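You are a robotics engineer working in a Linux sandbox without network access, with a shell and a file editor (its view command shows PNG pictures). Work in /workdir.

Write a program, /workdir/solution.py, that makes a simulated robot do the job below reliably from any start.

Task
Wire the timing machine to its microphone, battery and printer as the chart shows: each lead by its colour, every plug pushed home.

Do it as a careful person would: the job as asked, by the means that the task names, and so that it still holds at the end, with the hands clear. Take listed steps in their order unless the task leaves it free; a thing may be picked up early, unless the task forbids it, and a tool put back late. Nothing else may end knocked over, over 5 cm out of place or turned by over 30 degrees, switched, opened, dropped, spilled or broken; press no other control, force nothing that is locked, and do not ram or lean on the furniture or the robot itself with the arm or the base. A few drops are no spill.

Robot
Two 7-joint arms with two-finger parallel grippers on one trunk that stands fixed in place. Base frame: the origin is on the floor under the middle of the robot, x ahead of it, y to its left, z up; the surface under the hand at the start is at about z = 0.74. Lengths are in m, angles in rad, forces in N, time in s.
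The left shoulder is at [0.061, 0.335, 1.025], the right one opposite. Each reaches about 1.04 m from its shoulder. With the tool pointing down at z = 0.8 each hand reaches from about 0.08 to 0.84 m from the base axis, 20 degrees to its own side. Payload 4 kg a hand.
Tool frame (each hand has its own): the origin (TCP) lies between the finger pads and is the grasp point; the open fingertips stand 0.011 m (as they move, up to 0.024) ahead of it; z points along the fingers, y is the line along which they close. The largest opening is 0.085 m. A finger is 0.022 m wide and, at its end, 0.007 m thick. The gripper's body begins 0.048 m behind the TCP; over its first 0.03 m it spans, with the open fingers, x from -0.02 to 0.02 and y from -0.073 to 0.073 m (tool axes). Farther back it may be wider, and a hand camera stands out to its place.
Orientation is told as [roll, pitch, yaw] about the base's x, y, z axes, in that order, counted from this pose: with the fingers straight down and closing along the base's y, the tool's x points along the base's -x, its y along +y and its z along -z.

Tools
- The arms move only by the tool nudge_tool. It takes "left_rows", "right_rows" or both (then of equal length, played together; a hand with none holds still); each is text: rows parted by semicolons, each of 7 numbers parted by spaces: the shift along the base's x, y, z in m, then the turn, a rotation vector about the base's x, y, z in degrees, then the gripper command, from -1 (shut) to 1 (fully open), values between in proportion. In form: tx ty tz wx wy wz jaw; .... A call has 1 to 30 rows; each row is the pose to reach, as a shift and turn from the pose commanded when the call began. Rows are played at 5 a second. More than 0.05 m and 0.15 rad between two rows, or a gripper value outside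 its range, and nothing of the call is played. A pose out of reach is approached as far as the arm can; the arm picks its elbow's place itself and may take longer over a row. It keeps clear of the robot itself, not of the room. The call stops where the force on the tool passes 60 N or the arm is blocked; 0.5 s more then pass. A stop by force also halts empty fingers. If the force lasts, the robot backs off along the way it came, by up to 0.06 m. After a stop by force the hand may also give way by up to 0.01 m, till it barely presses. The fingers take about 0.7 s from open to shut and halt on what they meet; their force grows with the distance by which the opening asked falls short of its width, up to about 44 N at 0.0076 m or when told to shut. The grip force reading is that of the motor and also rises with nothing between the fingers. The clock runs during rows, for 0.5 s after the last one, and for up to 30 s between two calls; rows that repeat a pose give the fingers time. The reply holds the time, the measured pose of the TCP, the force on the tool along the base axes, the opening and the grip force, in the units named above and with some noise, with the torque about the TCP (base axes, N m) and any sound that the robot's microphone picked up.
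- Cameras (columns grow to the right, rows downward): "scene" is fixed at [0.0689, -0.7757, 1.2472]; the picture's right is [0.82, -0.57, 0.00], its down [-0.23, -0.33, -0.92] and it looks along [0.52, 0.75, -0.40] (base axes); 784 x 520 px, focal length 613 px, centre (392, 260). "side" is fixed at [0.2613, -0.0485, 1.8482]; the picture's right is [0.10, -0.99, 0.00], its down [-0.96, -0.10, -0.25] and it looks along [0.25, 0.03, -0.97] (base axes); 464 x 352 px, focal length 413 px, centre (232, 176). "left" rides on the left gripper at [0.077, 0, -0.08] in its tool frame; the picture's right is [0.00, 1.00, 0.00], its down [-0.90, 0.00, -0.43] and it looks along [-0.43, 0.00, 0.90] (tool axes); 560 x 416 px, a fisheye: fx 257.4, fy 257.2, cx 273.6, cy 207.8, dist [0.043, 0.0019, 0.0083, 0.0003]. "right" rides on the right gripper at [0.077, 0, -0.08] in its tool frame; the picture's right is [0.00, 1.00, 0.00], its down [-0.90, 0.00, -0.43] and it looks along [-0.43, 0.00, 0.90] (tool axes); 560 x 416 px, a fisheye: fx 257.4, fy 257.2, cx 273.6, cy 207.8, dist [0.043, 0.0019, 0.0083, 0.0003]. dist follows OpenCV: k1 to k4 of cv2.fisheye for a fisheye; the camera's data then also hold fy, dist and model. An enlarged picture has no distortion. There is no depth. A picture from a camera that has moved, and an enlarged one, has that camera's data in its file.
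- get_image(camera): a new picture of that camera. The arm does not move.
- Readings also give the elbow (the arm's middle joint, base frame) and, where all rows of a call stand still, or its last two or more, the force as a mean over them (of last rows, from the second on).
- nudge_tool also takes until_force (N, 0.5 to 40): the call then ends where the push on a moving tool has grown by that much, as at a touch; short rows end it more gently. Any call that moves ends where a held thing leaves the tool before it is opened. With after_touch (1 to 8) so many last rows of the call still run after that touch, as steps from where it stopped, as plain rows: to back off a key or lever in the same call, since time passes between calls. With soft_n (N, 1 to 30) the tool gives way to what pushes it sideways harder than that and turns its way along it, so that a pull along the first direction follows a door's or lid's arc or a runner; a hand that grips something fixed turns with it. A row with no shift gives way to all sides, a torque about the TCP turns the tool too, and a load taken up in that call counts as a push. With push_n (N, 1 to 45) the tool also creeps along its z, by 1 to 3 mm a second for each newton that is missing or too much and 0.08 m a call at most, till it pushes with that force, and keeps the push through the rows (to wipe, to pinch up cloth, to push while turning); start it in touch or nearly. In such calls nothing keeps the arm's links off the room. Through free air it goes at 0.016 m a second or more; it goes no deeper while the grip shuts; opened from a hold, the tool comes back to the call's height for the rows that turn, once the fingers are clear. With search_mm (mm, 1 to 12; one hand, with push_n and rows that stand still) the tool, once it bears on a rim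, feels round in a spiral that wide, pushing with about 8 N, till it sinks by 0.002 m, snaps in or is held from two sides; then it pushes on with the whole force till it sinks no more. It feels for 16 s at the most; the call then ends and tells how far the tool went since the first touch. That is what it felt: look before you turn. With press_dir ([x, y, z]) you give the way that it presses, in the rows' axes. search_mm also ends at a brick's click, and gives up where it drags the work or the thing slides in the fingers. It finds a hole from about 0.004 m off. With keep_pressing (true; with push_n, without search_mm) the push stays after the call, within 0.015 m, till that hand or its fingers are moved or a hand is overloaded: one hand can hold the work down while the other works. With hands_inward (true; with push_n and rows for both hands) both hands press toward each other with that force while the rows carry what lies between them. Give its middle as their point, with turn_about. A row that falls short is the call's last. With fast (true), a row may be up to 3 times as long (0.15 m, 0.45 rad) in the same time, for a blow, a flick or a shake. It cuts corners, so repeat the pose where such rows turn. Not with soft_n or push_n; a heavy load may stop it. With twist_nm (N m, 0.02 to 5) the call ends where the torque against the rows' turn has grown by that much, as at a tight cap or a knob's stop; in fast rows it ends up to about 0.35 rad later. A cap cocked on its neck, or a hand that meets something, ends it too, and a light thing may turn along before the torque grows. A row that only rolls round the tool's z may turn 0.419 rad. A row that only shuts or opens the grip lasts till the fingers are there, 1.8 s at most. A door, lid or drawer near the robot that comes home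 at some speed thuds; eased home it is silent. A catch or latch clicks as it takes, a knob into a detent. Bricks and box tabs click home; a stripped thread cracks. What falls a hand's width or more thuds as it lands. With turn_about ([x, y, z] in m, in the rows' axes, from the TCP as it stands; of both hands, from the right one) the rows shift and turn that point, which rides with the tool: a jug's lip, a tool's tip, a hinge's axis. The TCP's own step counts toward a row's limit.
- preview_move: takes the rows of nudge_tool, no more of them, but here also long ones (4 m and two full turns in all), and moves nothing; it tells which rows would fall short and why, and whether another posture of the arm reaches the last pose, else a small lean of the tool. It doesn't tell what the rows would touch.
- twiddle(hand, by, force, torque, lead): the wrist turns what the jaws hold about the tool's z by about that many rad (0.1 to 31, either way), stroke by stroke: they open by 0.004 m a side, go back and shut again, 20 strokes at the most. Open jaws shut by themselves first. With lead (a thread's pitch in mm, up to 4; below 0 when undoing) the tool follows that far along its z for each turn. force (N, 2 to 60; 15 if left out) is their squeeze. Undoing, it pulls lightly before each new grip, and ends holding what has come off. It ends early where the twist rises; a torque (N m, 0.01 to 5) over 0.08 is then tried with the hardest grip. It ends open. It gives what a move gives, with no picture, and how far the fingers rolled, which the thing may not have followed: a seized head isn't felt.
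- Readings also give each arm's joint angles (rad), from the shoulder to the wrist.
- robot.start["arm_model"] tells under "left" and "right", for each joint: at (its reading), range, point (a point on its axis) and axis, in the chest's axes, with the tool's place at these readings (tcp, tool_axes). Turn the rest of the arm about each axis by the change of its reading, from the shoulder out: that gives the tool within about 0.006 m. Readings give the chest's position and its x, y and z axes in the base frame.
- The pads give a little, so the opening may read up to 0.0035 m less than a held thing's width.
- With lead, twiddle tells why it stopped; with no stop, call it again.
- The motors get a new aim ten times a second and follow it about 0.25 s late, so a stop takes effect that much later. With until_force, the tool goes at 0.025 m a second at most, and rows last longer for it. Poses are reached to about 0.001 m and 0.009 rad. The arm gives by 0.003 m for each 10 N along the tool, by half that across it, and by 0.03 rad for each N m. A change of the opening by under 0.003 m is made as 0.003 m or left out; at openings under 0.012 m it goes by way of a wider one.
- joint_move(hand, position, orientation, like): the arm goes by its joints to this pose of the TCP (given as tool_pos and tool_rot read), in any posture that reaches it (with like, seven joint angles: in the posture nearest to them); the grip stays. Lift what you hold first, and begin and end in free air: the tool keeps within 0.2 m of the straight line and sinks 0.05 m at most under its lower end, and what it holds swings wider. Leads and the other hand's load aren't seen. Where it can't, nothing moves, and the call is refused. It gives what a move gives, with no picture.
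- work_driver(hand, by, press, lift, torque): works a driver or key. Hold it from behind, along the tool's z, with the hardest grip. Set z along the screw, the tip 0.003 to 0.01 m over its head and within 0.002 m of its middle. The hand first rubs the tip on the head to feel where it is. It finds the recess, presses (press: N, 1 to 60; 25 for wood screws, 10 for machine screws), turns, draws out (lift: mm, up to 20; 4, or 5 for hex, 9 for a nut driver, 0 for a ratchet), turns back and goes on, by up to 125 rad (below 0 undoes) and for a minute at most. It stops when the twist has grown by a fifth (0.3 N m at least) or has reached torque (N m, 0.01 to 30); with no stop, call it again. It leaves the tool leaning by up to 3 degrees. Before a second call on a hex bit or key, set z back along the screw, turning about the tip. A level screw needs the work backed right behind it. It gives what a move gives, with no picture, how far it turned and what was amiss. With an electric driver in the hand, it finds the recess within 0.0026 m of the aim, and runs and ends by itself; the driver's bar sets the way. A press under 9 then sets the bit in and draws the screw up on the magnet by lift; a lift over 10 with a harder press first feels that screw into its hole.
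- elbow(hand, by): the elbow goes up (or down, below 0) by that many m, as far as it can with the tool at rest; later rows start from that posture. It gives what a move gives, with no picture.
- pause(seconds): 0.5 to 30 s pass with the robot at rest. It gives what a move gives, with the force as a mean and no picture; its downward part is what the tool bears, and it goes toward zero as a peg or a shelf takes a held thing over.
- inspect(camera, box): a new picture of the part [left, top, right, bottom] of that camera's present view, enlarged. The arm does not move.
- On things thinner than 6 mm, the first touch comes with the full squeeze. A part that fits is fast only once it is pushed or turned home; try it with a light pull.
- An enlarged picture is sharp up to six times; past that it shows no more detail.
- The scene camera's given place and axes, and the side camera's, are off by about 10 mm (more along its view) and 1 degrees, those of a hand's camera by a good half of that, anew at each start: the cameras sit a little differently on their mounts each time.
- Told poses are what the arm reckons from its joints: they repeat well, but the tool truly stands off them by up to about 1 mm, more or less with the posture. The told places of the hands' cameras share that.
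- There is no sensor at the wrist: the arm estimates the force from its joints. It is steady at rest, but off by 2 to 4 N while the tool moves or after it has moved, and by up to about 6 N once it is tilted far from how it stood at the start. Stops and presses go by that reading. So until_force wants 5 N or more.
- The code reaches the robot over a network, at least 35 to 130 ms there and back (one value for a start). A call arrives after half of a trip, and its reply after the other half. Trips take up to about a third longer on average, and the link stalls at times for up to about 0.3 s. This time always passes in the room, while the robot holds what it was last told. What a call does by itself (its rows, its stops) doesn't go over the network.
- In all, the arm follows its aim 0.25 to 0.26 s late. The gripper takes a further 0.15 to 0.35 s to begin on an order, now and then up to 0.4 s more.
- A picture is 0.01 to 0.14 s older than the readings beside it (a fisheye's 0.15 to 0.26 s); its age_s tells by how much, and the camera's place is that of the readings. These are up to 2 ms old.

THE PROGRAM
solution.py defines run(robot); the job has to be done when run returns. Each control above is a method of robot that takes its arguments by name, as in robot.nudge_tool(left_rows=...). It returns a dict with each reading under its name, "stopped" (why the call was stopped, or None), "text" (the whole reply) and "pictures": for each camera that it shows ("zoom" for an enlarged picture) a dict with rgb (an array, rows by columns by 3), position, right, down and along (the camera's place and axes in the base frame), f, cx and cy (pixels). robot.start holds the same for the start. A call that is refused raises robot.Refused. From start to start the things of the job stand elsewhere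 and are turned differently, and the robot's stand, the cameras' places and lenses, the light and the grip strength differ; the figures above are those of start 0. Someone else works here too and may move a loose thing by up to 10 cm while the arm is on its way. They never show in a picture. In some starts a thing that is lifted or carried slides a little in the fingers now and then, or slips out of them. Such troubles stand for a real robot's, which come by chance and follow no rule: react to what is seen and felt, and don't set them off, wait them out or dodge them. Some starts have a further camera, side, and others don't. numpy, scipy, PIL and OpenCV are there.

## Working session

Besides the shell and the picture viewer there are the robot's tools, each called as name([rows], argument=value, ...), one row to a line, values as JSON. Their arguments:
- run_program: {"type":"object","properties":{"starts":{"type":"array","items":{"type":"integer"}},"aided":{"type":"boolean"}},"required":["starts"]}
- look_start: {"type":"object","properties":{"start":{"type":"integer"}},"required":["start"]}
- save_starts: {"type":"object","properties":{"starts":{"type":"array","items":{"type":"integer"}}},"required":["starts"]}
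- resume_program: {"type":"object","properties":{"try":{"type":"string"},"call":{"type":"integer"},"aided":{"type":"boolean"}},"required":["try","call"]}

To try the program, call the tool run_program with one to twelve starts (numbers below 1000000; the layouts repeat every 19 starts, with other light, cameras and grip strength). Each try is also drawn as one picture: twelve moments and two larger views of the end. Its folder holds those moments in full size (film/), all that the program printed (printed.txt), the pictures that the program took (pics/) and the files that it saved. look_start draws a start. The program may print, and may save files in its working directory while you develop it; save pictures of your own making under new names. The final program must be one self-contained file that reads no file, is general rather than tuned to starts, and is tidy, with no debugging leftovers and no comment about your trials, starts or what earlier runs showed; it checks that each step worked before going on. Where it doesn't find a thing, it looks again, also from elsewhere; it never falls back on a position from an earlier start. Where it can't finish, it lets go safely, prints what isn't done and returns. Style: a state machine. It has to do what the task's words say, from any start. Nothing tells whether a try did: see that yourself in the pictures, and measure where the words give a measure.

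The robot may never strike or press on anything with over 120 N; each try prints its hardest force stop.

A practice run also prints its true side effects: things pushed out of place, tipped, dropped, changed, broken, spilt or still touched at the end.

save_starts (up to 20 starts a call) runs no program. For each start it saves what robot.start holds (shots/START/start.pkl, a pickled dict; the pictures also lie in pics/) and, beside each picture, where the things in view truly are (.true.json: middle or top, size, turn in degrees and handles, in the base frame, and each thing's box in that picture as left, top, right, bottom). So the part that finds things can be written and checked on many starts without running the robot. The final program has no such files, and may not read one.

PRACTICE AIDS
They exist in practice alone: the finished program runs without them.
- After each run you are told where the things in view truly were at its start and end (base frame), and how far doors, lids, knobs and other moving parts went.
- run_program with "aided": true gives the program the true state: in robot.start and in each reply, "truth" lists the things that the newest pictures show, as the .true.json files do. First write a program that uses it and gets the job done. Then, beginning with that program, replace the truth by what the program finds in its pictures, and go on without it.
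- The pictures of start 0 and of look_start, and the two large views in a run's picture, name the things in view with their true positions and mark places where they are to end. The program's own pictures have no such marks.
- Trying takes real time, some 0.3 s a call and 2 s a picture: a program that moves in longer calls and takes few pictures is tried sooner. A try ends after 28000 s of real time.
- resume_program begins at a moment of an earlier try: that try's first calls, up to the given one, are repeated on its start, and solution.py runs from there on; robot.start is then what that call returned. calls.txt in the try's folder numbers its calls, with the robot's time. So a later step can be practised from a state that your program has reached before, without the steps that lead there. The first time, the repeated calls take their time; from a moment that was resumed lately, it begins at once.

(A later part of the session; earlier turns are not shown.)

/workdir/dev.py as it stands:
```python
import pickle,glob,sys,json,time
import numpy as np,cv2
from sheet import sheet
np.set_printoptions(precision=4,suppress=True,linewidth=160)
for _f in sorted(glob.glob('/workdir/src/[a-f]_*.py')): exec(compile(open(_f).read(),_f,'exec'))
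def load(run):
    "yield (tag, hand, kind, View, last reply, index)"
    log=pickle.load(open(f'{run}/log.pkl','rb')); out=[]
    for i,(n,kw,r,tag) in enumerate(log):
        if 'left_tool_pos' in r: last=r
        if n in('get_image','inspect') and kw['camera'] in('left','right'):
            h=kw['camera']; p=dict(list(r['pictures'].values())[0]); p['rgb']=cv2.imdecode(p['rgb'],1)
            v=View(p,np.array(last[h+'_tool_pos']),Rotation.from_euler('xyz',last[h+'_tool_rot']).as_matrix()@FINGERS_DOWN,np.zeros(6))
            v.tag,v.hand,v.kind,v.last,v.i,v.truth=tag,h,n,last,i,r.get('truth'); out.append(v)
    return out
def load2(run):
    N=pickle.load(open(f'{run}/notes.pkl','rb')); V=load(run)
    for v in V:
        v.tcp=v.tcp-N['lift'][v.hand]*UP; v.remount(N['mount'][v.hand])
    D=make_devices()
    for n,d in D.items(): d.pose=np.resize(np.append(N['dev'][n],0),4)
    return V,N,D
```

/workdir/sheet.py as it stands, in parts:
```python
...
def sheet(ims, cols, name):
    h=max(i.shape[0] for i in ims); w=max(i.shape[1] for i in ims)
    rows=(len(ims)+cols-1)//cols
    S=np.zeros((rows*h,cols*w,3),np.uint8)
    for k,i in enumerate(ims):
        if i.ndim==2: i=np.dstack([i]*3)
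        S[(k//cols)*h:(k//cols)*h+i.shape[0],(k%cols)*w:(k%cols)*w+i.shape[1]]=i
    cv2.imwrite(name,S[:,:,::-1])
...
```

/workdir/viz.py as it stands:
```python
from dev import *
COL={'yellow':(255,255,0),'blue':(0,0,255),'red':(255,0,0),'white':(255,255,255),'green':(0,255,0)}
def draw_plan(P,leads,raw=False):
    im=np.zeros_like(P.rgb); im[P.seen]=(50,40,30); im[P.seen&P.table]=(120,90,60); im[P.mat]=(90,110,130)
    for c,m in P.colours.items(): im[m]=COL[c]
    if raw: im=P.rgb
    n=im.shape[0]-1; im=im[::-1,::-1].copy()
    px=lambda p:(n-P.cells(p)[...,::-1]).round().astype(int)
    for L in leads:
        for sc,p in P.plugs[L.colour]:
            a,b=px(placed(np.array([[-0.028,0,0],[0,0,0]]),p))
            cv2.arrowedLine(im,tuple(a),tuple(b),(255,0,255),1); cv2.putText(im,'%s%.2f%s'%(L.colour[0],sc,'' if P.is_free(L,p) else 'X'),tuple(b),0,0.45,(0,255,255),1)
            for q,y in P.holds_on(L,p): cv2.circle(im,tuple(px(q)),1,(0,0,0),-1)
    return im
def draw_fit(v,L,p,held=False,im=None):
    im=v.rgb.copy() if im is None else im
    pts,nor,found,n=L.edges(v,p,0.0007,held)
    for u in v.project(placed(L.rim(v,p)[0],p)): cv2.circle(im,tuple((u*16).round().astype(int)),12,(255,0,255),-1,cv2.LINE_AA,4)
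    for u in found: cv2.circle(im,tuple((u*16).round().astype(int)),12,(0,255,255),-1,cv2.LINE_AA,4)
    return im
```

```bash
cd /workdir && sed -n 340,661p src/f_job.py
```

```text
        """Carry a load level to a pose, drawing back first if a device is in the way. Returns whether it is there."""
        hand = self.hand
        start = hand.tcp
        for back in (0.0, 0.02, 0.04, 0.07, 0.10):
            x = min(start[0], tcp[0]) - back
            corners = [start, np.array([x, *start[1:]]), np.array([x, *tcp[1:]]), tcp] if back else [start, tcp]
            path = [a + share * (b - a) for a, b in zip(corners, corners[1:]) for share in np.linspace(0, 1, 8)]
            room = [min(self.bench.clearance((point, turn), 0.06) for turn in (hand.axes, axes)) for point in path]
            if min(room) > min(0.025, room[0] - 0.002, room[-1] - 0.002):
                break
        return all(hand.feel(corner, axes if corner[1] == tcp[1] else hand.axes) for corner in corners[1:])

    def sighting_pose(self):
        """The tool pose with the plug before its socket, so placed that the camera sees past it."""
        seat, stance = self.bench.seat(*self.key), self.stance
        before = backed(seat, self.lead.tip_length + SIGHTING_GAP)
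        aside = -0.36 * (self.hold.off[1] - self.hand.mount[0])
        before[:3] += turned(seat[3], 0.0, stance.roll) @ [0.0, aside, 0.006 - 0.021 * stance.tilt]
        return self.hold.tool_for(before, stance.roll)

    def carry(self):
        """Lift the plug and bring it in front of its socket."""
        hand, (tcp, axes) = self.hand, self.sighting_pose()
        over = tcp + (CARRY_LIFT + 0.01 - SOCKET_HEIGHT) * UP
        there = (hand.feel(np.array([*hand.tcp[:2], over[2]])) and self.hold.is_shut_on_plug()
                 and self.convey(over, axes) and hand.feel(tcp, axes))
        dbg('carried', there, hand.read('finger_gap'), (hand.tcp - tcp) * 1000, hand.force)  #DBG
        if not self.hold.is_shut_on_plug():
            hand.go(opening=self.lead.opening)
            return State.CHOOSE
        return State.BRACE if there and hand.is_at(tcp, axes, 0.004) else State.PUT_DOWN

    def brace(self):
        """Hold the device down with the other hand, if that can get there."""
        helper, failed = self.bench.other(self.hand), set()
        self.braced = False
        for place, axes in self.stance.braces:
            tcp = touching(self.device, place, axes)
            if place not in failed and helper.reaches((above(tcp), axes), (tcp, axes)):
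                self.braced = self.hold_down(helper, tcp, axes)
                dbg('brace', self.braced, np.array(place), axes[:, 2], axes[:, 0])  #DBG
                if self.braced:
                    break
                helper.park()
                failed.add(place)
        dbg('braced' if self.braced else 'NOT BRACED')  #DBG
        return State.DRIVE if self.end in self.bench.plugged[self.lead] else State.AIM

    def hold_down(self, helper, tcp, axes):
        """Set the shut fingertips on the device's top, press, and draw against the push to come."""
        helper.go(above(tcp), axes, opening=0.0, step=0.03)
        if not (helper.is_at(above(tcp), axes, 0.006) and helper.feel(tcp + 0.007 * UP, axes, limit=9)):
            return False
        helper.go(tcp - 0.008 * UP, axes, step=0.002, until_force=8)
        dbg('touch', (helper.tcp - tcp) * 1000)  #DBG
        slant = -np.cos(BRACING_SLANT) * UP - np.sin(BRACING_SLANT) * heading(self.device.pose[2])
        return abs(helper.tcp[2] - tcp[2]) < 0.005 and helper.press(slant, BRACING_FORCE)

    def aim(self):
        """See plug and socket in one picture."""
        self.target = self.bench.seat(*self.key)
        view = self.look_at_plug(self.hold.plug, *placed(0.012 * np.vstack([np.eye(3), -np.eye(3)]), self.target))
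        socket = self.device.socket_in(view, self.lead.sockets[self.end][1])
        dbg('socket', None if socket is None else (socket - self.target[:3]) * 1000, self.device.score)  #DBG
        if not self.hold.measure(view) or socket is None and self.tries[self.key] < 3:
            return State.PUT_DOWN
        self.target[:3] = self.target[:3] if socket is None else socket
        self.pecks = list(PECKS)
        return State.ENTER

    def depth(self):
        """How far the tip is past the device's front."""
        return (self.hold.plug - self.target)[:3] @ heading(self.target[3]) + self.lead.tip_length

    def enter(self):
        """Bring the tip into the hole, trying round about if it meets the rim."""
        if not self.pecks:
            return State.PUT_DOWN
        hand, frame, peck = self.hand, turned(self.target[3]), self.pecks.pop(0)

        def at(depth):
            shoulder = frame @ [depth - self.lead.tip_length, *np.divide(peck, 1000)]
            return self.hold.tool_for(self.target + [*shoulder, 0.0, 0.0], self.stance.roll)

        for gap in (0.006, 0.003) if any(peck) else (0.013, 0.007, 0.003):
            hand.go(*at(-gap), step=0.004)
        self.unloaded, hand.snapped = hand.force, False
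        dbg('  before', (self.hold.plug - self.target)[:3] @ frame * 1000 + [self.lead.tip_length * 1000, 0, 0], np.degrees(self.hold.plug - self.target)[3:])  #DBG
        hand.go(*at(max(0.0075, 0.4 * self.lead.tip_length)), step=0.0012, rest=3, until_force=12 if self.braced else 8)
        dbg('entry', peck, (self.hold.plug - self.target)[:3] @ frame * 1000 + [self.lead.tip_length * 1000, 0, 0], (self.unloaded - hand.force) @ frame, bool(hand.readings['stopped']))  #DBG
        return State.DRIVE if self.depth() > 0.0012 else State.DRAW_BACK

    def draw_back(self):
        """Take a tip that did not go in off the device's front."""
        self.hand.ease(self.unloaded)
        self.hand.shift(-(self.depth() + 0.010) * heading(self.target[3]), step=0.003)
        self.bench.note_plugged(*self.key, False)
        return State.ENTER

    def drive(self):
        """Push the plug on in short steps, straight and without side load, until it snaps in and bears on its seat."""
        hand, lead, frame = self.hand, self.lead, turned(self.target[3])
        start, ahead, straight = hand.tcp, frame[:, 0], self.hold.tool_for(self.target, self.stance.roll)[1]
        enough, stalls, stiff = MOST_PUSH, 0, False
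        sent = 2 * GIVE * (self.unloaded - hand.force) @ ahead
        for step in range(26):
            push = (self.unloaded - hand.force) @ ahead
            aside = GIVE * (hand.force - self.unloaded) - (hand.tcp - start)
            dbg('  drive', (self.hold.plug - self.target)[:3] @ turned(self.target[3]) * 1000, (self.unloaded - hand.force) @ turned(self.target[3]), Rotation.from_matrix(hand.axes @ straight.T).as_rotvec() @ frame * 1000, hand.snapped, bool(hand.readings['stopped']))  #DBG
            if hand.snapped:
                enough = min(enough, max(push, 14) + 7)
            else:
                stiff |= push > 20
            strained = push > enough or sent - (hand.tcp - start) @ ahead > MOST_STRAIN
            stalls = stalls + 1 if strained else 0
            if stalls > (4 if stiff else 1) or self.depth() > lead.tip_length + 0.004:
                break
            advance = 0.0 if strained else 0.004
            sent += advance
            wiggle = Rotation.from_rotvec(WIGGLE * stiff * frame @ np.roll(heading(step * np.pi / 2), 1)).as_matrix()
            goal = hand.tcp + aside + (advance - aside @ ahead) * ahead
            if hand.go(goal, wiggle @ straight, step=0.002, rest=3)["stopped"]:
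                break
        if hand.snapped:
            self.clicked.add(self.key)
        return State.RELEASE if hand.snapped or self.depth() > 0.5 * lead.tip_length else State.DRAW_BACK

    def release(self):
        """Take the load off, let go of plug and device, and draw away."""
        hand = self.hand
        ahead, _, up = turned(self.target[3], 0.0, self.stance.roll).T
        hand.ease(self.unloaded - 3 * ahead)
        dbg('unloaded', (self.unloaded - hand.force) @ turned(self.target[3]))  #DBG
        hand.go(opening=self.lead.opening + 0.002)
        self.bench.take(hand).shift(0.03 * up - 0.006 * ahead, step=0.01, rest=0)
        hand.shift(0.03 * UP - 0.02 * ahead, rest=0)
        self.bench.note_plugged(*self.key, True)
        return State.VERIFY

    def verify(self):
        """Look at how the plug sits in its socket."""
        hand = self.bench.hand_for(self.device.pose[1])
        if not self.bench.locate(hand, self.device):
            return State.CHOOSE
        return State.REGRIP if self.needs_press(hand) else State.CHOOSE

    def needs_press(self, hand):
        """Note whether the plug is home, part way in or gone. Returns whether it is to be pressed again."""
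        key, seat = self.key, self.bench.seat(*self.key)
        self.plug = self.bench.examine(hand, *key)
        self.home.discard(key)
        if self.plug is None:
            self.bench.note_plugged(*key, False)
            self.clicked.discard(key)
        elif key in self.clicked or self.presses[key]:
            if (seat - self.plug)[:3] @ heading(seat[3]) < HOME_GAP * (2 if self.presses[key] else 1):
                self.home.add(key)
        return self.plug is not None and key not in self.home and self.presses[key] < MOST_PRESSES

    def regrip(self):
        """Take a plug that is part way in by its body again, and set it straight."""
        bench, lead = self.bench, self.lead
        stances = bench.stances(*self.key)
        self.presses[self.key] += 1
        if not stances:
            return State.CHOOSE
        self.stance = stances[(self.presses[self.key] - 1) % len(stances)]
        hand = self.hand = bench.take(self.stance.hand)
        self.target, tilt, roll = bench.seat(*self.key), self.stance.tilt, self.stance.roll
        tcp, axes = lead.grip(self.plug, tilt, roll, 0.04)
        hand.travel(tcp - 0.02 * heading(self.target[3]), axes, opening=lead.opening)
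        if not self.close_in(roll):
            hand.go(tcp - 0.02 * heading(self.target[3]), step=0.01)
            return State.VERIFY
        hand.snapped, self.pecks = False, []
        plug = self.hold.plug
        gap = self.lead.tip_length - self.depth()
        self.target[:3] = plug[:3] + gap * turned(*plug[3:])[:, 0]
        hand.go(*self.hold.tool_for(backed(self.target, gap), roll))
        return State.BRACE

    def put_down(self):
        """Lay the held plug on the table, to take it afresh."""
        hand, lead = self.bench.take(self.hand), self.lead
        plug = backed(self.hold.plug * [1, 1, 1, 1, 0], 0.02)
        while not self.bench.is_open(lead.grip(np.array([*plug[:2], TABLE, *plug[3:]]), self.stance.tilt), 0.1):
            plug = backed(plug, 0.01)
        hand.feel(*lead.grip(plug, self.stance.tilt))
        plug = np.array([*self.hold.plug[:2], TABLE + lead.thickness / 2, plug[3], 0.0])
        hand.go(*lead.grip(plug, self.stance.tilt, above=0.001), step=0.005, until_force=7)
        hand.go(opening=lead.opening)
        self.bench.loose[lead].append(Sighting(plug, 1.0, True))
        return State.CHOOSE

    def free(self):
        """Move a plug that is hemmed in or out of reach to a clear place, by its body or by its cable."""
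        lead, plug = self.lead, self.plug
        holds = [(point, yaw, CABLE_OPENING) for point, yaw in self.plan.holds_on(lead, plug)[:20]
                 if np.linalg.norm(point - plug[:3]) < 0.10]
        if self.plan.is_free(lead, plug) and self.fumbles[self.key] < 2:
            holds.insert(0, (middle_of(plug), plug[3], lead.opening))
        self.fumbles[self.key] = 0
        goal = self.clear_place()
        dbg('free', plug, goal, len(holds))  #DBG
        for point, yaw, opening in holds:
            if self.relay(point, yaw, opening, 0.045 if self.plan.is_covered(lead, plug) else 0.005, goal):
                return State.CHOOSE
        return State.TUG

    def tug(self):
        """Follow the cable from either end to where it can be taken, and draw a hidden or trapped plug out by it."""
        bench, lead = self.bench, self.lead
        trapped = [] if self.plug is None else [self.plug]
        others = [bench.seat(lead, end) for end in bench.plugged[lead]]
        others += [plug.pose for plug in bench.loose[lead] if not any(overlap(plug.pose, own) for own in trapped)]
        middle = np.mean(2 * trapped + others, 0)[:3] - [0.15, 0.0, 0.0]
        self.hand = bench.hand_for(middle[1])
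        bench.look_down(self.hand, middle - [0.03, 0.0, 0.0], 0.33)
        plan = bench.survey(self.hand, middle, 0.22)
        holds = [hold for plug in trapped for hold in plan.holds_on(lead, plug)]
        holds += [(point, yaw + np.pi) for plug in others for point, yaw in plan.holds_on(lead, plug, 0.14)[::-1]]
        dbg('tug', len(holds))  #DBG
        for point, yaw in holds[1::3]:
            if self.relay(point, yaw, CABLE_OPENING, TUG_LENGTH):
                return State.CHOOSE
        self.failed_holds.clear()
        return State.CHOOSE

    def clear_place(self):
        """The best pose nearby to lay the plug at: with room round it, in easy reach and towards its socket."""
        plan, lead, plug = self.plan, self.lead, self.plug
        moving = plan.colours[lead.colour] & (np.linalg.norm(plan.points - middle_of(plug), axis=-1) < 0.09)
        moving |= cv2.dilate(plan.behind([placed(lead.tip, plug)]).astype(np.uint8), np.ones((7, 7))) > 0
        vacant = plan.table & plan.seen & ~(plan.leads & ~moving)
        room = cv2.distanceTransform(vacant.astype(np.uint8), cv2.DIST_L2, 5)
        yaw = plug[3] + np.clip(np.clip(plug[3], -0.3, 0.3) - plug[3], -1.4, 1.4)
        spots = plan.points[::8, ::8].reshape(-1, 3)
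        clear = np.min([plan.at(room, spots + s * heading(yaw)) * plan.CELL + spare
                        for s, spare in ((lead.tip_length, 0.012), (0.0, 0.0), (-0.014, 0.0), (-0.028, 0.0),
                                         (-0.045, 0.012))], 0)
        seat = backed(self.bench.seat(*self.key), 0.08)
        moved = np.linalg.norm(spots - plug[:3], axis=1)
        costs = moved + 0.6 * np.linalg.norm(spots - seat[:3], axis=1) - 10 * np.minimum(clear, 0.032) + (moved < 0.015)
        goals = [np.array([*spots[i, :2], TABLE + lead.thickness / 2, yaw, 0.0]) for i in np.argsort(costs)[:250]]
        return next((goal for goal in goals if self.ways(*self.key, goal, 0.015)), goals[0])

    def relay_route(self, point, yaw, opening, draw, goal):
        """A hand and its poses for taking hold at a point, drawing back, crossing over to a goal and laying down."""
        bench = self.bench
        for hand, flip, tilt in product((self.hand, bench.other(self.hand)), (0.0, np.pi), np.radians([0, 20, -12])):
            axes = tool_axes(yaw + flip, tilt)
            tcp = np.array([*(point - 0.024 * axes[:, 2])[:2], TABLE + fingertip_reach(tilt)[1] + 0.0008])
            poses = [(tcp, axes), (tcp - draw * heading(yaw) + 0.008 * UP, axes)]
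            if goal is not None:
                turn = turned(goal[3] - self.plug[3])
                there = np.array([*(goal[:3] + turn @ (tcp - self.plug[:3]))[:2], tcp[2]]), turn @ axes
                poses += [raised(there, 0.06), there]
            if hand.slack(*poses) > 0 and all(bench.is_open(pose, opening) for pose in poses):
                bench.take(hand).rise()
                if hand.reaches(*poses):
                    dbg('free by', hand.name, point, yaw, flip, opening, tilt)  #DBG
                    self.hand = hand
                    return poses
        return []

    def relay(self, point, yaw, opening, draw, goal=None):
        """Take the lead at a point, draw it back along the cable, then to a goal. Returns whether that was tried."""
        if any(np.linalg.norm(point - other) < 0.025 for other in self.failed_holds):
            return False
        poses = self.relay_route(point, yaw, opening, draw, goal)
        if not poses:
            return False
        self.failed_holds.append(point)
        hand, (grip, drawn, *onward) = self.hand, poses
        hand.travel(*raised(grip, 0.045), opening=opening)
        if not self.descend(*grip):
            self.fumbles[self.key] += 1
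            return True
        hand.go(opening=0.0)
        dbg('relay gap', hand.read('finger_gap'))  #DBG
        moved = hand.feel(*drawn)
        if moved and onward:
            moved = hand.feel(np.array([*hand.tcp[:2], onward[0][0][2]])) and self.convey(*onward[0])
        hand.go(np.array([*hand.tcp[:2], grip[0][2] + 0.001]), step=0.005, until_force=7)
        hand.go(opening=opening + 0.002)
        if moved:
            self.failed_holds.clear()
        if self.plug is not None:
            self.forget(self.plug)
            if moved:
                self.bench.loose[self.lead].append(Sighting(goal if onward else backed(self.plug, draw), 1.0, True))
        return True

    def let_go(self):
        """Stop pressing, open the fingers where they are and take the hands away."""
        for hand in self.bench.hands:
            hand.relax()
        if self.hand is not None:
            self.hand.go(opening=min(self.hand.read("finger_gap") + 0.010, FULL_OPENING))
        for hand in sorted(self.bench.hands, key=lambda hand: hand is self.hand):
            hand.park()
        return State.CHOOSE

    def check(self):
        """Look at every socket once more; a plug that is no longer home is done again."""
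        bench = self.bench
        count = len(self.home)
        for name, device in bench.devices.items():
            hand = bench.hand_for(device.pose[1])
            ends = [(lead, end) for lead in bench.leads for end in bench.plugged[lead] if lead.sockets[end][0] == name]
            if ends and bench.locate(hand, device):
                for self.lead, self.end in ends:
                    if self.needs_press(hand):
                        return State.REGRIP
        self.scans = 0
        return State.CHOOSE if len(self.home) < count else State.FINISH

    def finish(self):
        """Take the hands clear."""
        for hand in self.bench.hands:
            hand.park()
        return State.DONE
```

```bash
cd /workdir && cat src/e_bench.py; cat src/a_core.py; cat mk.sh final.sh probe.py
```

```text
# ---------------------------------------------------------------- the bench

MICROPHONE, MACHINE = "microphone", "timing machine"
GRIP_TILTS = np.radians([20, 27, 34, 15])
SIGHTING_GAP = 0.020
# Where to look for the devices from: y, then x, height over the table, yaw and tilt in degrees.
LOOKOUTS = [(0.12, 0.42, 0.21, 0, 30), (0.30, 0.44, 0.21, 0, 25), (-0.20, 0.42, 0.21, 0, 30),
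            (0.10, 0.35, 0.19, 0, 20), (0.20, 0.36, 0.19, 25, 15), (-0.10, 0.35, 0.19, -15, 20),
            (-0.36, 0.46, 0.21, 0, 25), (0.20, 0.54, 0.20, 10, 30), (-0.20, 0.54, 0.20, 0, 30),
            (0.46, 0.46, 0.21, -10, 25), (-0.02, 0.46, 0.20, 20, 30)]
# Views that tell a camera's mount: distance from the front, then bearing, tilt and roll in degrees.
CALIBRATION_VIEWS = [(0.21, 0, 20, 0), (0.21, 25, 20, -18), (0.22, 25, 22, 20), (0.16, 0, 2, 0),
                     (0.22, -25, 22, -20), (0.21, -25, 20, 18), (0.18, 0, 36, 0), (0.28, 0, 24, 0)]
LOCATING_VIEWS = [(0.19, 0, 20, 0), (0.17, 20, 18, 0), (0.17, -20, 18, 0), (0.19, 30, 28, 15), (0.19, -30, 28, -15)]


@dataclass
class Sighting:
    """A loose plug as last seen."""
    pose: np.ndarray
    score: float
    free: bool
    under: set = frozenset()


@dataclass
class Stance:
    """A way of holding a plug at its socket, with the poses in which the other hand can hold the device."""
    cost: float
    hand: Hand
    tilt: float
    roll: float
    room: float
    braces: list


def touching(device, place, axes):
    """The tool position at which the lowest part of the shut fingertips rests on a place of a device's top."""
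    across, depth, height = place
    corners = np.array([(x, y, 0.024) for x in (-0.011, 0.011) for y in (-0.007, 0.007)]) @ np.swapaxes(axes, -1, -2)
    lowest = corners[..., 2].min(-1, keepdims=True)
    weights = np.exp((lowest - corners[..., 2]) / 0.002)[..., None]
    tip = np.concatenate([((weights * corners).sum(-2) / weights.sum(-2))[..., :2], lowest], -1)
    return device.point(across, height) + depth * heading(device.pose[2]) - tip


def above(tcp):
    return np.array([*tcp[:2], max(tcp[2] + 0.035, CLEAR_HEIGHT)])


class Bench:
    """What the robot knows of the devices and leads, and its ways of finding out."""

    def __init__(self, robot):
        readings = dict(robot.start)
        self.hands = [Hand(robot, name, readings) for name in ("left", "right")]
        self.devices = make_devices()
        self.leads = make_leads()
        self.plugged = {lead: set() for lead in self.leads}
        self.loose = {lead: [] for lead in self.leads}
        self.known_stances = {}

    def open_ends(self, lead):
        return [end for end in (0, 1) if end not in self.plugged[lead]]

    def note_plugged(self, lead, end, plugged):
        name, label = lead.sockets[end]
        for group, member in ((self.plugged[lead], end), (self.devices[name].taken, label)):
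            (group.add if plugged else group.discard)(member)

    def seat(self, lead, end):
        """The pose of a plug that is home in one of its lead's sockets."""
        name, label = lead.sockets[end]
        return np.array([*self.devices[name].socket(label), self.devices[name].pose[2], 0.0])

    def clearance(self, pose, opening, but=None):
        """How near the hand at a pose comes to a device."""
        return self.distance(pose[0] + hand_outline(opening) @ pose[1].T, but).min()

    def is_open(self, pose, opening):
        """Whether the hand can come down to a pose, clear of the devices and of the plugs that stand out of them."""
        plugs = [backed(self.seat(lead, end), by)[:3] - drop * UP for lead in self.leads for end in self.plugged[lead]
                 for by, drop in product((0.01, 0.035), (0.0, 0.02, 0.04))]
        gaps = hand_distance(np.reshape(plugs, (-1, 3)), *pose)
        return self.clearance(pose, opening) > 0.004 and np.all(gaps > 0.007)

    def distance(self, points, but=None):
        return np.min([device.distance(points) for device in self.devices.values() if device is not but], 0)

    def other(self, hand):
        return self.hands[hand is self.hands[0]]

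    def take(self, hand):
        """Clear the table for one hand."""
        self.other(hand).park()
        return hand

    def approach(self, lead, end, tilt, roll):
        """The tool poses of bringing a plug down before its socket and pushing it home."""
        seat = self.seat(lead, end)
        before = backed(seat, lead.tip_length + SIGHTING_GAP)
        return [raised(lead.grip(before, tilt, roll), 0.03), lead.grip(before, tilt, roll),
                lead.grip(backed(seat, 0.015), tilt, roll), lead.grip(seat, tilt, roll)]

    def postures(self, lead, end):
        """How the hands can hold a plug at its socket: (cost, hand, tilt, roll, room from the other devices)."""
        device, postures = self.devices[lead.sockets[end][0]], []
        for tilt in GRIP_TILTS:
            for roll in np.radians([0, 14, -14, 26, -26] if lead.round else [0]):
                poses = self.approach(lead, end, tilt, roll)
                room = min(self.clearance(pose, lead.opening, device) for pose in poses)
                for hand in self.hands if room > 0.003 else ():
                    slack = hand.slack(*poses)
                    cost = (3 * abs(tilt - GRIP_TILTS[0]) + 3 * abs(roll)
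                            - 200 * min(room, 0.012) - 20 * min(slack, 0.04))
                    postures += [(cost, hand, tilt, roll, room)] * bool(slack > 0)
        return sorted(postures, key=lambda posture: posture[0])

    def stances(self, lead, end):
        """The ways of working at a socket, the best first; only those with the device held, if there are any."""
        poses = np.array([device.pose for device in self.devices.values()])
        known = self.known_stances.get((lead, end))
        if known is None or np.any(abs(known[0] - poses) > [0.004, 0.004, 0.05, 1.0]):
            stances = {}
            for cost, hand, tilt, roll, room in self.postures(lead, end):
                if not getattr(stances.get((hand, tilt)), "braces", None):
                    effort, braces = self.braces(self.other(hand), lead, end, self.approach(lead, end, tilt, roll)[1:])
                    if braces or (hand, tilt) not in stances:
                        stances[hand, tilt] = Stance(cost + effort, hand, tilt, roll, room, braces)
            usable = [stance for stance in stances.values() if stance.braces] or stances.values()
            known = self.known_stances[lead, end] = poses, sorted(usable, key=lambda stance: stance.cost)
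        return known[1]

    def braces(self, hand, lead, end, taken):
        """Where a hand can press on a device's top, behind a socket and clear of the other hand's poses.

        Returns the cost of the best way, and a list of (across, depth and height of the place, tool axes).
        """
        name, label = lead.sockets[end]
        device, outline = self.devices[name], hand_outline(0.0)
        upper, line = outline[outline[:, 2] < 0.0], device.offsets[label]

        def room(tcp, axes):
            points = tcp[:, None] + upper @ axes.transpose(0, 2, 1)
            behind = device.depth + 0.05 - (points - device.point(0.0, 0.0)) @ heading(device.pose[2])
            return np.min([self.distance(points), behind, *(hand_distance(points, *pose) for pose in taken)], 0).min(1)

        angles = np.radians(np.reshape(np.meshgrid(np.arange(-20, 80, 14), np.arange(8, 61, 8.5),
                                                   np.arange(0, 360, 45)), (3, -1)).T)
        straight = np.arctan2(*(device.point(0.0, 0.0) - hand.shoulder)[1::-1])
        leaning = (Rotation.from_euler("ZYZ", angles * [-hand.side, -1, 1] + [straight, 0, 0]).as_matrix()
                   @ FINGERS_DOWN)
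        turn = Rotation.from_matrix(leaning @ FINGERS_DOWN.T).magnitude()
        options = []
        for place in {(np.clip(line - hand.side * aside, low, high), depth, height)
                      for low, high, depth, height in BARE_STRIPS[name] for aside in (0.0, 0.03)}:
            tcp = touching(device, place, leaning)
            slack = hand.slack((tcp, leaning))
            near = np.flatnonzero(slack > 0)
            gap = room(tcp[near], leaning[near])
            costs = (1.2 * angles[near, 1] + 0.3 * turn[near] + 20 * abs(place[0] - line) + 0.5 * (place[2] == 0.114)
                     - 80 * np.minimum(gap, 0.028) - 12 * np.minimum(slack[near], 0.05))
            options += [(cost, place, leaning[i]) for cost, i in zip(costs[gap > 0.010], near[gap > 0.010])]
        shares, braces = np.linspace(0, 1, 12)[:, None], []
        for cost, place, axes in sorted(options, key=lambda option: option[0])[:100]:
            tcp = touching(device, place, axes)
            back = Rotation.from_matrix(FINGERS_DOWN @ axes.T).as_rotvec()
            path = np.vstack([above(tcp) + shares * (goal - above(tcp)) for goal in (hand.berth, tcp)])
            turns = Rotation.from_rotvec(np.vstack([shares * back, 0 * shares * back])).as_matrix() @ axes
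            if len(braces) < 12 and room(path, turns).min() > 0.010:
                braces.append((cost, place, axes))
        return braces[0][0] if braces else 0.0, [brace[1:] for brace in braces]

    def is_handy(self, device, room, held=True):
        """Whether a hand gets to each open socket of a device with that much room, and the other can hold it."""
        ends = [(lead, end) for lead in self.leads for end in self.open_ends(lead)
                if lead.sockets[end][0] == device.name]
        return (all(any(posture[-1] >= room for posture in self.postures(*key)) for key in ends) and
                (not held or all(any(s.room >= room and s.braces for s in self.stances(*key)) for key in ends)))

    def roomy_pose(self, device, home):
        """The nearest pose of a device, not far from its home, at which it is handy; None if there is none."""
        def centre(pose):
            return pose[:2] + device.depth / 2 * heading(pose[2])[:2]

        start = device.pose
        moves = product(np.arange(-0.04, 0.001, 0.01), np.arange(0.0, 0.041, 0.01), np.radians(np.arange(-24, 1, 6)))
        goals = [np.array([*(centre(home) + move[:2] - device.depth / 2 * heading(home[2] + move[2])[:2]),
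                           home[2] + move[2], 0.0]) for move in moves if np.hypot(*move[:2]) < 0.041]
        goals.sort(key=lambda goal: np.linalg.norm(centre(goal) - centre(start)) + 0.12 * abs(goal[2] - start[2]))
        try:
            for (room, held), device.pose in product(((0.013, True), (0.007, True), (0.007, False)), goals):
                right_side = np.linspace(*device.corners()[4:6], 12)
                if self.distance(right_side, device).min() > 0.010 and self.is_handy(device, room, held):
                    return device.pose
        finally:
            device.pose = start
        return None

    def hand_for(self, y):
        """The hand to look at a place with: the one at work if it gets there, else the nearer."""
        for hand in self.hands:
            if not hand.parked and hand.side * y > -0.06:
                return self.take(hand)
        return self.take(self.hands[0 if y > 0 else 1])

    def find_devices(self, names):
        """Look along the bench until these devices are placed. Returns whether all are."""
        for name in names:
            self.devices[name].pose = None
        for y, x, height, yaw, tilt in LOOKOUTS:
            missing = [self.devices[name] for name in names if self.devices[name].pose is None]
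            if not missing:
                break
            hand, yaw = self.hand_for(y), np.radians(yaw)
            hand.travel(np.array([x, y, TABLE + height]), tool_axes(yaw, np.radians(tilt)), opening=FULL_OPENING)
            ahead = hand.tcp * [1, 1, 0] + TABLE * UP
            view = hand.look([ahead + 0.15 * heading(yaw) + u * leftward(yaw) for u in (-0.2, 0.2)]
                             + [ahead + 0.5 * heading(yaw) + 0.07 * UP, ahead + 0.02 * heading(yaw)])
            for device in missing:
                likeness, pose = device.search(view)
                dbg('search', y, device.name, round(likeness, 2), pose)  #DBG
                if likeness > 0.62 and not any(other.pose is not None and np.hypot(*(other.pose - pose)[:2]) < 0.07
                                               for other in self.devices.values()):
                    device.pose = pose * [1, 1, 1, 0]
        return all(self.devices[name].pose is not None for name in names)

    def facing(self, hand, device, distance, bearing, tilt, roll):
        """A tool pose from which the camera sees a device's front."""
        yaw = device.pose[2] + np.radians(bearing)
        axes = tool_axes(yaw, np.radians(tilt), np.radians(roll))
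        tcp = hand.below(device.point(0.0, 0.0) - distance * heading(yaw), axes)
        return np.array([*tcp[:2], CLEAR_HEIGHT + 0.0005 * abs(roll)]), axes

    def look_at(self, hand, device):
        half = device.half + 0.02
        return hand.look(device.point(np.array([-half, half, -half, half]), np.array([-0.01, -0.01, 0.08, 0.08])))

    def calibrate(self, hand):
        """Learn where a hand's camera sits, and the mat's tint in it. Returns whether that worked."""
        device, sightings = self.devices[MACHINE], []
        self.take(hand)
        for stance in CALIBRATION_VIEWS:
            pose = self.facing(hand, device, *stance)
            if not hand.reaches(pose):
                dbg('skip', stance)  #DBG
                continue
            hand.travel(*pose, opening=FULL_OPENING)
            view = self.look_at(hand, device)
            found = device.follow(view, device.pose, (0.014, 0.004, 0.002), 0.004)
            if found is None or device.likeness(view, found[0]) < 0.45:
                likeness, pose = device.search(view)
                found = device.follow(view, pose, (0.003,), 0.004) if likeness > 0.55 else None
            if found is None:
                dbg('unseen', stance)  #DBG
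                continue
            if hand.mat_tint is None:
                strip = device.point(np.linspace(-0.08, 0.08, 50), np.zeros(50), found[0])
                strip = strip - np.multiply.outer(np.linspace(0.025, 0.06, 20), heading(found[0][2]))[:, None]
                hand.mat_tint = np.median(tint_of(view.sample(strip)).reshape(-1, 2), 0)
            sightings.append((view, found[1]))
            misfit = hand.calibrate(device, sightings)
            dbg(len(found[1]), hand.mount * 1000, round(misfit, 2), device.pose)  #DBG
        if len(sightings) < 4 or misfit > 1.5:
            return False
        hand.lift += device.pose[3]
        device.pose[3] = 0.0
        return True

    def locate(self, hand, device):
        """Measure a device's pose with one hand, looking further if it has moved. Returns whether it was found."""
        last = device.pose
        for lookout in range(2):
            stands = [self.facing(hand, device, *stance) for stance in LOCATING_VIEWS]
            for stand in sorted(stands, key=lambda pose: -min(hand.slack(pose), 0.0))[:3]:
                self.take(hand).travel(*stand, opening=FULL_OPENING)
                pose = device.find_again(self.look_at(hand, device))
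                if pose is not None:
                    dbg('locate', device.name, 0, pose, (pose - device.pose) * 1000)  #DBG
                    device.pose = pose * [1, 1, 1, 0]
                    return True
                dbg('NOT LOCATED', device.name)  #DBG
            if lookout or not self.find_devices([device.name]):
                break
        device.pose = last
        return False

    def examine(self, hand, lead, end):
        """How a plug sits in its socket, seen from where the device was located; None if it isn't there."""
        seat = self.seat(lead, end)
        corners = [(s, t, 0.0) for s in (-0.04 - lead.tip_length, 0.01) for t in (-0.02, 0.02)]
        view = hand.look(placed(np.array(corners), seat))
        leeway = np.array([0.003, 0.0005, 0.0002, 0.04, 0.03])
        plug, share = max((lead.fit(view, backed(seat, gap), leeway) for gap in np.arange(0, lead.tip_length, 0.003)),
                          key=lambda fit: fit[1])
        dbg('examine', lead.colour, end, (plug - seat)[:3] @ turned(seat[3]) * 1000, (plug - seat)[3:], share, fit=(view, lead, plug, False))  #DBG
        return plug if share > 0.6 else None

    def look_down(self, hand, place, height):
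        """Hold a hand's camera over a place, as nearly as the arm allows."""
        stands = []
        for tilt, roll, ahead in ((0, 0, 0.0), (-10, 0, 0.0), (0, 15, 0.0), (0, 0, 0.04), (10, 15, 0.0), (0, 30, 0.0),
                                  (-15, 0, 0.04), (15, 30, 0.0), (-20, 0, 0.08)):
            axes = tool_axes(0.0, np.radians(tilt), -hand.side * np.radians(roll))
            stands.append((hand.below(np.array([place[0] + ahead, place[1], TABLE + height]), axes), axes))
        self.take(hand).travel(*max(stands, key=lambda stand: min(hand.slack(stand), 0.005)))

    def survey(self, hand, middle, half):
        """Make a plan of the table round a point from where a hand stands, and note the plugs in it."""
        view = hand.look([(middle[0] + i * half, middle[1] + j * half, TABLE)
                          for i, j in ((1, 0), (-1, 0), (0, 1), (0, -1))])
        solids = [device.corners() for device in self.devices.values()]
        solids += [placed(np.vstack([lead.body, lead.sleeve]), self.seat(lead, end))
                   for lead in self.leads for end in self.plugged[lead]]
        plan = Plan(view, middle, half, hand.mat_tint, self.leads, solids)
        for lead in self.leads:
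            fresh = [Sighting(pose, score, plan.is_free(lead, pose), plan.overlying(lead, pose))
                     for score, pose in plan.plugs[lead.colour] if plan.shows(pose)]
            stale = [old for old in self.loose[lead]
                     if not plan.shows(old.pose) and not any(overlap(old.pose, new.pose) for new in fresh)]
            self.loose[lead] = sorted(fresh + stale, key=lambda plug: -plug.score)[:len(self.open_ends(lead))]
        dbg('survey', hand.name, middle[:2], [(lead.colour, s.pose[[0, 1, 3]].round(3).tolist(), round(s.score, 2), bool(s.free), sorted(s.under)) for lead in self.leads for s in self.loose[lead]], plan=plan)  #DBG
        return plan
"""Wire the timing machine to its microphone, battery and printer.

The hand cameras find each device by its printed front and each plug by its colour and outline. One hand takes
a plug by its body, sights it against its socket and pushes it home while the other holds the device down.
Every plug is looked at after the push and once more at the end. The state machine is the class Wiring.
"""
from dataclasses import dataclass
from enum import Enum, auto
from itertools import product

import cv2
import numpy as np
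from scipy.optimize import least_squares
from scipy.spatial.transform import Rotation

TABLE = 0.74
UP = np.array([0.0, 0.0, 1.0])
FINGERS_DOWN = np.diag([-1.0, 1.0, -1.0])
CAMERA_PLACE = np.array([0.077, 0.0, -0.08])
CAMERA_AXES = np.array([[0.0, 1.0, 0.0], [-0.9026, 0.0, -0.4305], [-0.4305, 0.0, 0.9026]])


def heading(yaw):
    return np.array([np.cos(yaw), np.sin(yaw), 0.0])


def leftward(yaw):
    return np.array([-np.sin(yaw), np.cos(yaw), 0.0])


def wrap(angle):
    return (angle + np.pi) % (2 * np.pi) - np.pi


def turned(yaw, rise=0.0, roll=0.0):
    """Axes (ahead, left, up) as columns, after a roll, a rise of the nose and a yaw."""
    return Rotation.from_euler("xyz", [roll, -rise, yaw]).as_matrix()


def tool_axes(yaw, tilt=0.0, roll=0.0):
    """Tool axes with the fingers swung forward from the vertical by tilt."""
    return turned(yaw, tilt, roll) @ FINGERS_DOWN


def fingertip_reach(tilt):
    """How far the shut fingertips stand ahead of the tool point, and how far below it."""
    return (0.024 * np.sin(tilt) + 0.011 * np.cos(tilt), 0.024 * np.cos(tilt) + 0.011 * abs(np.sin(tilt)))


def raised(pose, by):
    return pose[0] + by * UP, pose[1]


class View:
    """A picture of a hand camera, placed by the tool's pose and the camera's mount error."""

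    def __init__(self, picture, tcp, axes, mount):
        self.picture, self.rgb = picture, picture["rgb"]
        self.tcp, self.axes = tcp, axes
        self.remount(mount)

    def remount(self, mount):
        self.eye = self.tcp + self.axes @ (CAMERA_PLACE + mount[:3] @ CAMERA_AXES)
        self.frame = Rotation.from_rotvec(mount[3:]).as_matrix().T @ CAMERA_AXES @ self.axes.T
        return self

    def project(self, points):
        p = self.picture
        c = (np.asarray(points) - self.eye) @ self.frame.T
        if p.get("model") == "fisheye":
            r = np.maximum(np.hypot(c[..., 0], c[..., 1]), 1e-9)
            t = np.arctan2(r, c[..., 2])
            scale = t * np.polyval([*p["dist"][::-1], 1.0], t * t) / r
        else:
            scale = 1.0 / np.maximum(c[..., 2], 1e-6)
        return np.stack([p["f"] * scale * c[..., 0] + p["cx"],
                         p.get("fy", p["f"]) * scale * c[..., 1] + p["cy"]], -1)

    def footprint(self, point):
        """The size of a pixel at a point."""
        return (point - self.eye) @ self.frame[2] / self.picture["f"]

    def holds(self, pixels, margin=0):
        rows, columns = self.rgb.shape[:2]
        return np.all((pixels >= margin) & (pixels <= [columns - 1 - margin, rows - 1 - margin]), -1)

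    def sample(self, points, image=None):
        """The picture's values at a two-dimensional grid of points."""
        return lookup(self.rgb if image is None else image, self.project(points))


def lookup(image, pixels):
    pixels = np.clip(pixels, -1e4, 1e4).astype(np.float32)
    return cv2.remap(image, pixels[..., 0], pixels[..., 1], cv2.INTER_LINEAR, borderMode=cv2.BORDER_REPLICATE)
#!/bin/sh
cd /workdir; cat src/[a-f]_*.py src/x_rec.py src/x_run.py "$@" > solution.py; python -c "import solution"
#!/bin/bash
cd /workdir
{ cat src/[a-f]_*.py | grep -v '#DBG'; printf '\n\ndef run(robot):\n    Wiring(robot).run()\n'; } > ${1:-solution.py}
import numpy as np
def run(robot):
    s=robot.start
    for k in ('time_s','stopped','right_tool_pos','right_tool_rot','right_contact_force','right_finger_gap','left_tool_pos','left_contact_force','heard'): print(k,s.get(k))
    for c in ('scene','side','right'):
        robot.get_image(camera=c)
    robot.inspect(camera='scene',box=[120,120,440,360])
```

```bash
cd /workdir && ls runs | tail -20; ls runs/022_start63 | head; sed -n 486,512p runs/022_start63/calls.txt | cut -c1-330; cat src/x_rec.py src/x_run.py; cat t55.py
```

```text
021_start45
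021_start46
021_start47
021_start48
021_start49
021_start50
021_start51
022_start52
022_start53
022_start54
022_start55
022_start56
022_start57
022_start58
022_start59
022_start60
022_start61
022_start62
022_start63
023_start63
calls.txt
film
film.png
pics
printed.txt
solution.py
486 788.4 s nudge_tool
487 790.1 s nudge_tool
488 791.9 s nudge_tool
489 793.7 s nudge_tool
490 795.1 s nudge_tool
491 796.9 s nudge_tool
492 798.3 s nudge_tool
493 799.9 s nudge_tool
494 801.2 s nudge_tool
495 802.6 s nudge_tool
496 804.2 s nudge_tool
497 806.4 s nudge_tool
498 807.4 s nudge_tool
499 810.5 s nudge_tool
500 812.1 s joint_move
501 813.5 s nudge_tool
502 815.1 s nudge_tool
503 816.1 s nudge_tool
504 819.7 s nudge_tool
505 820.6 s joint_move
506 823.2 s nudge_tool
507 823.2 s inspect
508 826.6 s nudge_tool
509 826.6 s inspect
510 830.7 s nudge_tool
511 830.8 s inspect
512 834.5 s nudge_tool


import pickle as _pickle, time as _time
_CAP = 1600
class _Rec:
    def __init__(s, robot):
        s._r = robot; s.start = robot.start; s.Refused = robot.Refused; s.log = [('start', {}, robot.start, '')]; s.tag = ''
    def __getattr__(s, name):
        f = getattr(s._r, name)
        def g(**kw):
            if len(s.log) > _CAP: raise RuntimeError('call cap')
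            r = f(**kw)
            s.log.append((name, kw, {k: v for k, v in r.items() if k != 'text' or name != 'nudge_tool'}, s.tag)); return r
        return g
    def save(s):
        out = []
        for n, kw, r, tag in s.log:
            r = dict(r)
            if 'pictures' in r:
                r['pictures'] = {c: dict(p, rgb=cv2.imencode('.jpg', p['rgb'], [cv2.IMWRITE_JPEG_QUALITY, 98, cv2.IMWRITE_JPEG_SAMPLING_FACTOR, cv2.IMWRITE_JPEG_SAMPLING_FACTOR_444])[1]) for c, p in r['pictures'].items()}
            out.append((n, kw, r, tag))
        _pickle.dump(out, open('log.pkl', 'wb'))


import traceback as _tb
_R = None; _OUT = []; _FITS = []
def dbg(*a, tag=None, plan=None, fit=None):
    if tag is not None: _R.tag = tag
    f = lambda x: ('%.4f' % x if isinstance(x, (float, np.floating)) else np.array2string(x, precision=3, suppress_small=True, max_line_width=300) if isinstance(x, np.ndarray) else str(x))
    _OUT.append('%d ' % (len(_R.log) - 1) + ' '.join(f(x) for x in a))
    if fit is not None: v, l, p, h = fit; _FITS.append(('fit', len(_R.log) - 1, a[0], v.picture['f'], v.tcp, v.axes, v.eye, v.frame, l.colour, p, h))
    if plan is not None:
        im = np.zeros_like(plan.rgb); im[plan.seen] = (50, 40, 30); im[plan.seen & plan.table] = (120, 90, 60); im[plan.mat] = (90, 110, 130)
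        for c, m in plan.colours.items(): im[m] = {'yellow': (255, 255, 0), 'blue': (0, 0, 255), 'red': (255, 0, 0), 'white': (255, 255, 255), 'green': (0, 255, 0)}[c]
        _FITS.append(('plan', len(_R.log) - 1, cv2.imencode('.png', im)[1], plan.origin, plan.plugs, plan.view.eye))
def run(robot):
    global _R
    _R = robot = _Rec(robot); del _OUT[:], _FITS[:]
    w = Wiring(robot)
    try:
        w.run()
    except Exception:
        _OUT.append(_tb.format_exc()); print(_tb.format_exc()[-600:])
    finally:
        b = w.bench; robot.save()
        open('dbg.txt', 'w').write('\n'.join(_OUT) + '\n')
        _pickle.dump(dict(mount={h.name: h.mount for h in b.hands}, lift={h.name: h.lift for h in b.hands}, tint={h.name: h.mat_tint for h in b.hands}, dev={n: d.pose for n, d in b.devices.items()}, fits=_FITS), open('notes.pkl', 'wb'))
from t54 import *
import re,os
L={l.colour:l for l in make_leads()}
def foreign(v,l,p):
    g=np.stack(np.meshgrid(np.arange(0.002-BODY_LENGTH,-0.002,0.0005),np.arange(0.001-l.grip_width/2,l.grip_width/2-0.0009,0.0005),[l.thickness/2-0.001]),-1)[:,:,0]
    t=tint_of(lookup(cv2.GaussianBlur(v.rgb,(0,0),2),v.project(placed(g,p))))
    d=np.linalg.norm(t-np.median(t.reshape(-1,2),0),axis=-1)
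    return [round(float((d>k).mean()),2) for k in (0.3,0.45,0.6)]
A=[];B=[]
for run in sorted(glob.glob('runs/019_start*')+glob.glob('runs/02[01]_start*')):
    N=pickle.load(open(run+'/notes.pkl','rb')); V={v.i:v for v in load(run)}; txt=open(run+'/dbg.txt').read(); plan=None
    for f in N['fits']:
        if f[0]=='plan': plan=f; continue
        _,i,kind,foc,tcp,axes,eye,frame,c,p,h=f; l=L[c]
        if kind in('near','held'):
            v=V[i]; v.eye,v.frame=eye,frame; A.append((foreign(v,l,p),run[5:],i,kind,c,v.tag))
        if kind=='overhead' and re.search(r'\n%d overhead .* True'%i,txt):
            im=cv2.imdecode(plan[2],1); o=np.zeros(im.shape[:2],np.uint8)
            for k,col in COL.items():
                if k!=c: o|=np.all(im==col,-1)
            P=Plan.__new__(Plan); P.origin=plan[3]; P.view=type('V',(),{'eye':plan[5]})
            g=patch(middle_of(p),p[3],(-0.012,0.012),(-l.opening/2-0.008,l.opening/2+0.008))
            B.append((float(P.at(cv2.morphologyEx(o,cv2.MORPH_OPEN,np.ones((3,3))),g).sum().round()),float(P.at(o,g).sum().round()),run[5:],i,c))
pickle.dump((A,B),open('/tmp/AB.pkl','wb'))
print(len(A),len(B))
for a in sorted(A,key=lambda a:-a[0][1])[:25]: print(a)
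for b in sorted(B)[::-1][:12]: print(b)
```

```bash
cd /workdir && ls runs/023_start63 runs/023_start63/pics; cat runs/023_start63/printed.txt | cut -c1-300; cat t54.py
```

```text
runs/023_start63:
calls.txt
film
film.png
pics
printed.txt
solution.py

runs/023_start63/pics:
555_scene.json
555_scene.png
556_side.json
556_side.png
557_right.json
557_right.png
558_zoom.json
558_zoom.png
time_s 816.1
stopped None
right_tool_pos [0.4919, 0.1547, 0.9234]
right_tool_rot [-0.011, -0.407, 0.016]
right_contact_force [3.7, -4.0, -12.5]
right_finger_gap 0.025
left_tool_pos [0.4402, 0.4799, 1.0696]
left_contact_force [0.3, 0.7, 1.4]
heard None
from viz import *
import json
def pic(run,i):
    j=json.load(open(f'{run}/pics/{i:03d}_zoom.json')); j['rgb']=cv2.imread(f'{run}/pics/{i:03d}_zoom.png')[...,::-1].copy()
    v=View(j,np.zeros(3),np.eye(3),np.zeros(6)); v.eye=np.array(j['position']); v.frame=np.array([j['right'],j['down'],j['along']]); return v
if __name__=='__main__':
    run='runs/022_start63'; L=make_leads(); v=pic(run,506)
    mt=np.median(tint_of(v.rgb[20:80,300:500]).reshape(-1,2),0)
    P=Plan(v,[0.48,0.085],0.16,mt,L,[]); l=L[1]; print(P.plugs['blue'])
    pose=[p for s,p in P.plugs['blue'] if p[0]<0.53][0]
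    p,share=l.fit(pic(run,507),pose,np.array([0.003,0.003,0.0002,0.2,0.002])); print(p,share,P.is_free(l,p),P.is_covered(l,p))
    g=patch(middle_of(p),p[3],(-0.012,0.012),(-0.02,0.02))
    print(P.at(P.colours['yellow'],g).sum(1).round())
    sheet([draw_fit(pic(run,507),l,p),pic(run,512).rgb,pic(run,517).rgb,draw_plan(P,L)],4,'v/a.png')
```

```bash
cd /workdir && python3 - <<'E'
from viz import *
ims=[cv2.imread('runs/023_start63/pics/%s.png'%n)[...,::-1].copy() for n in ('555_scene','557_right','558_zoom','556_side')]
sheet(ims,2,'v/a.png')
E
```

```text
(no output)
```

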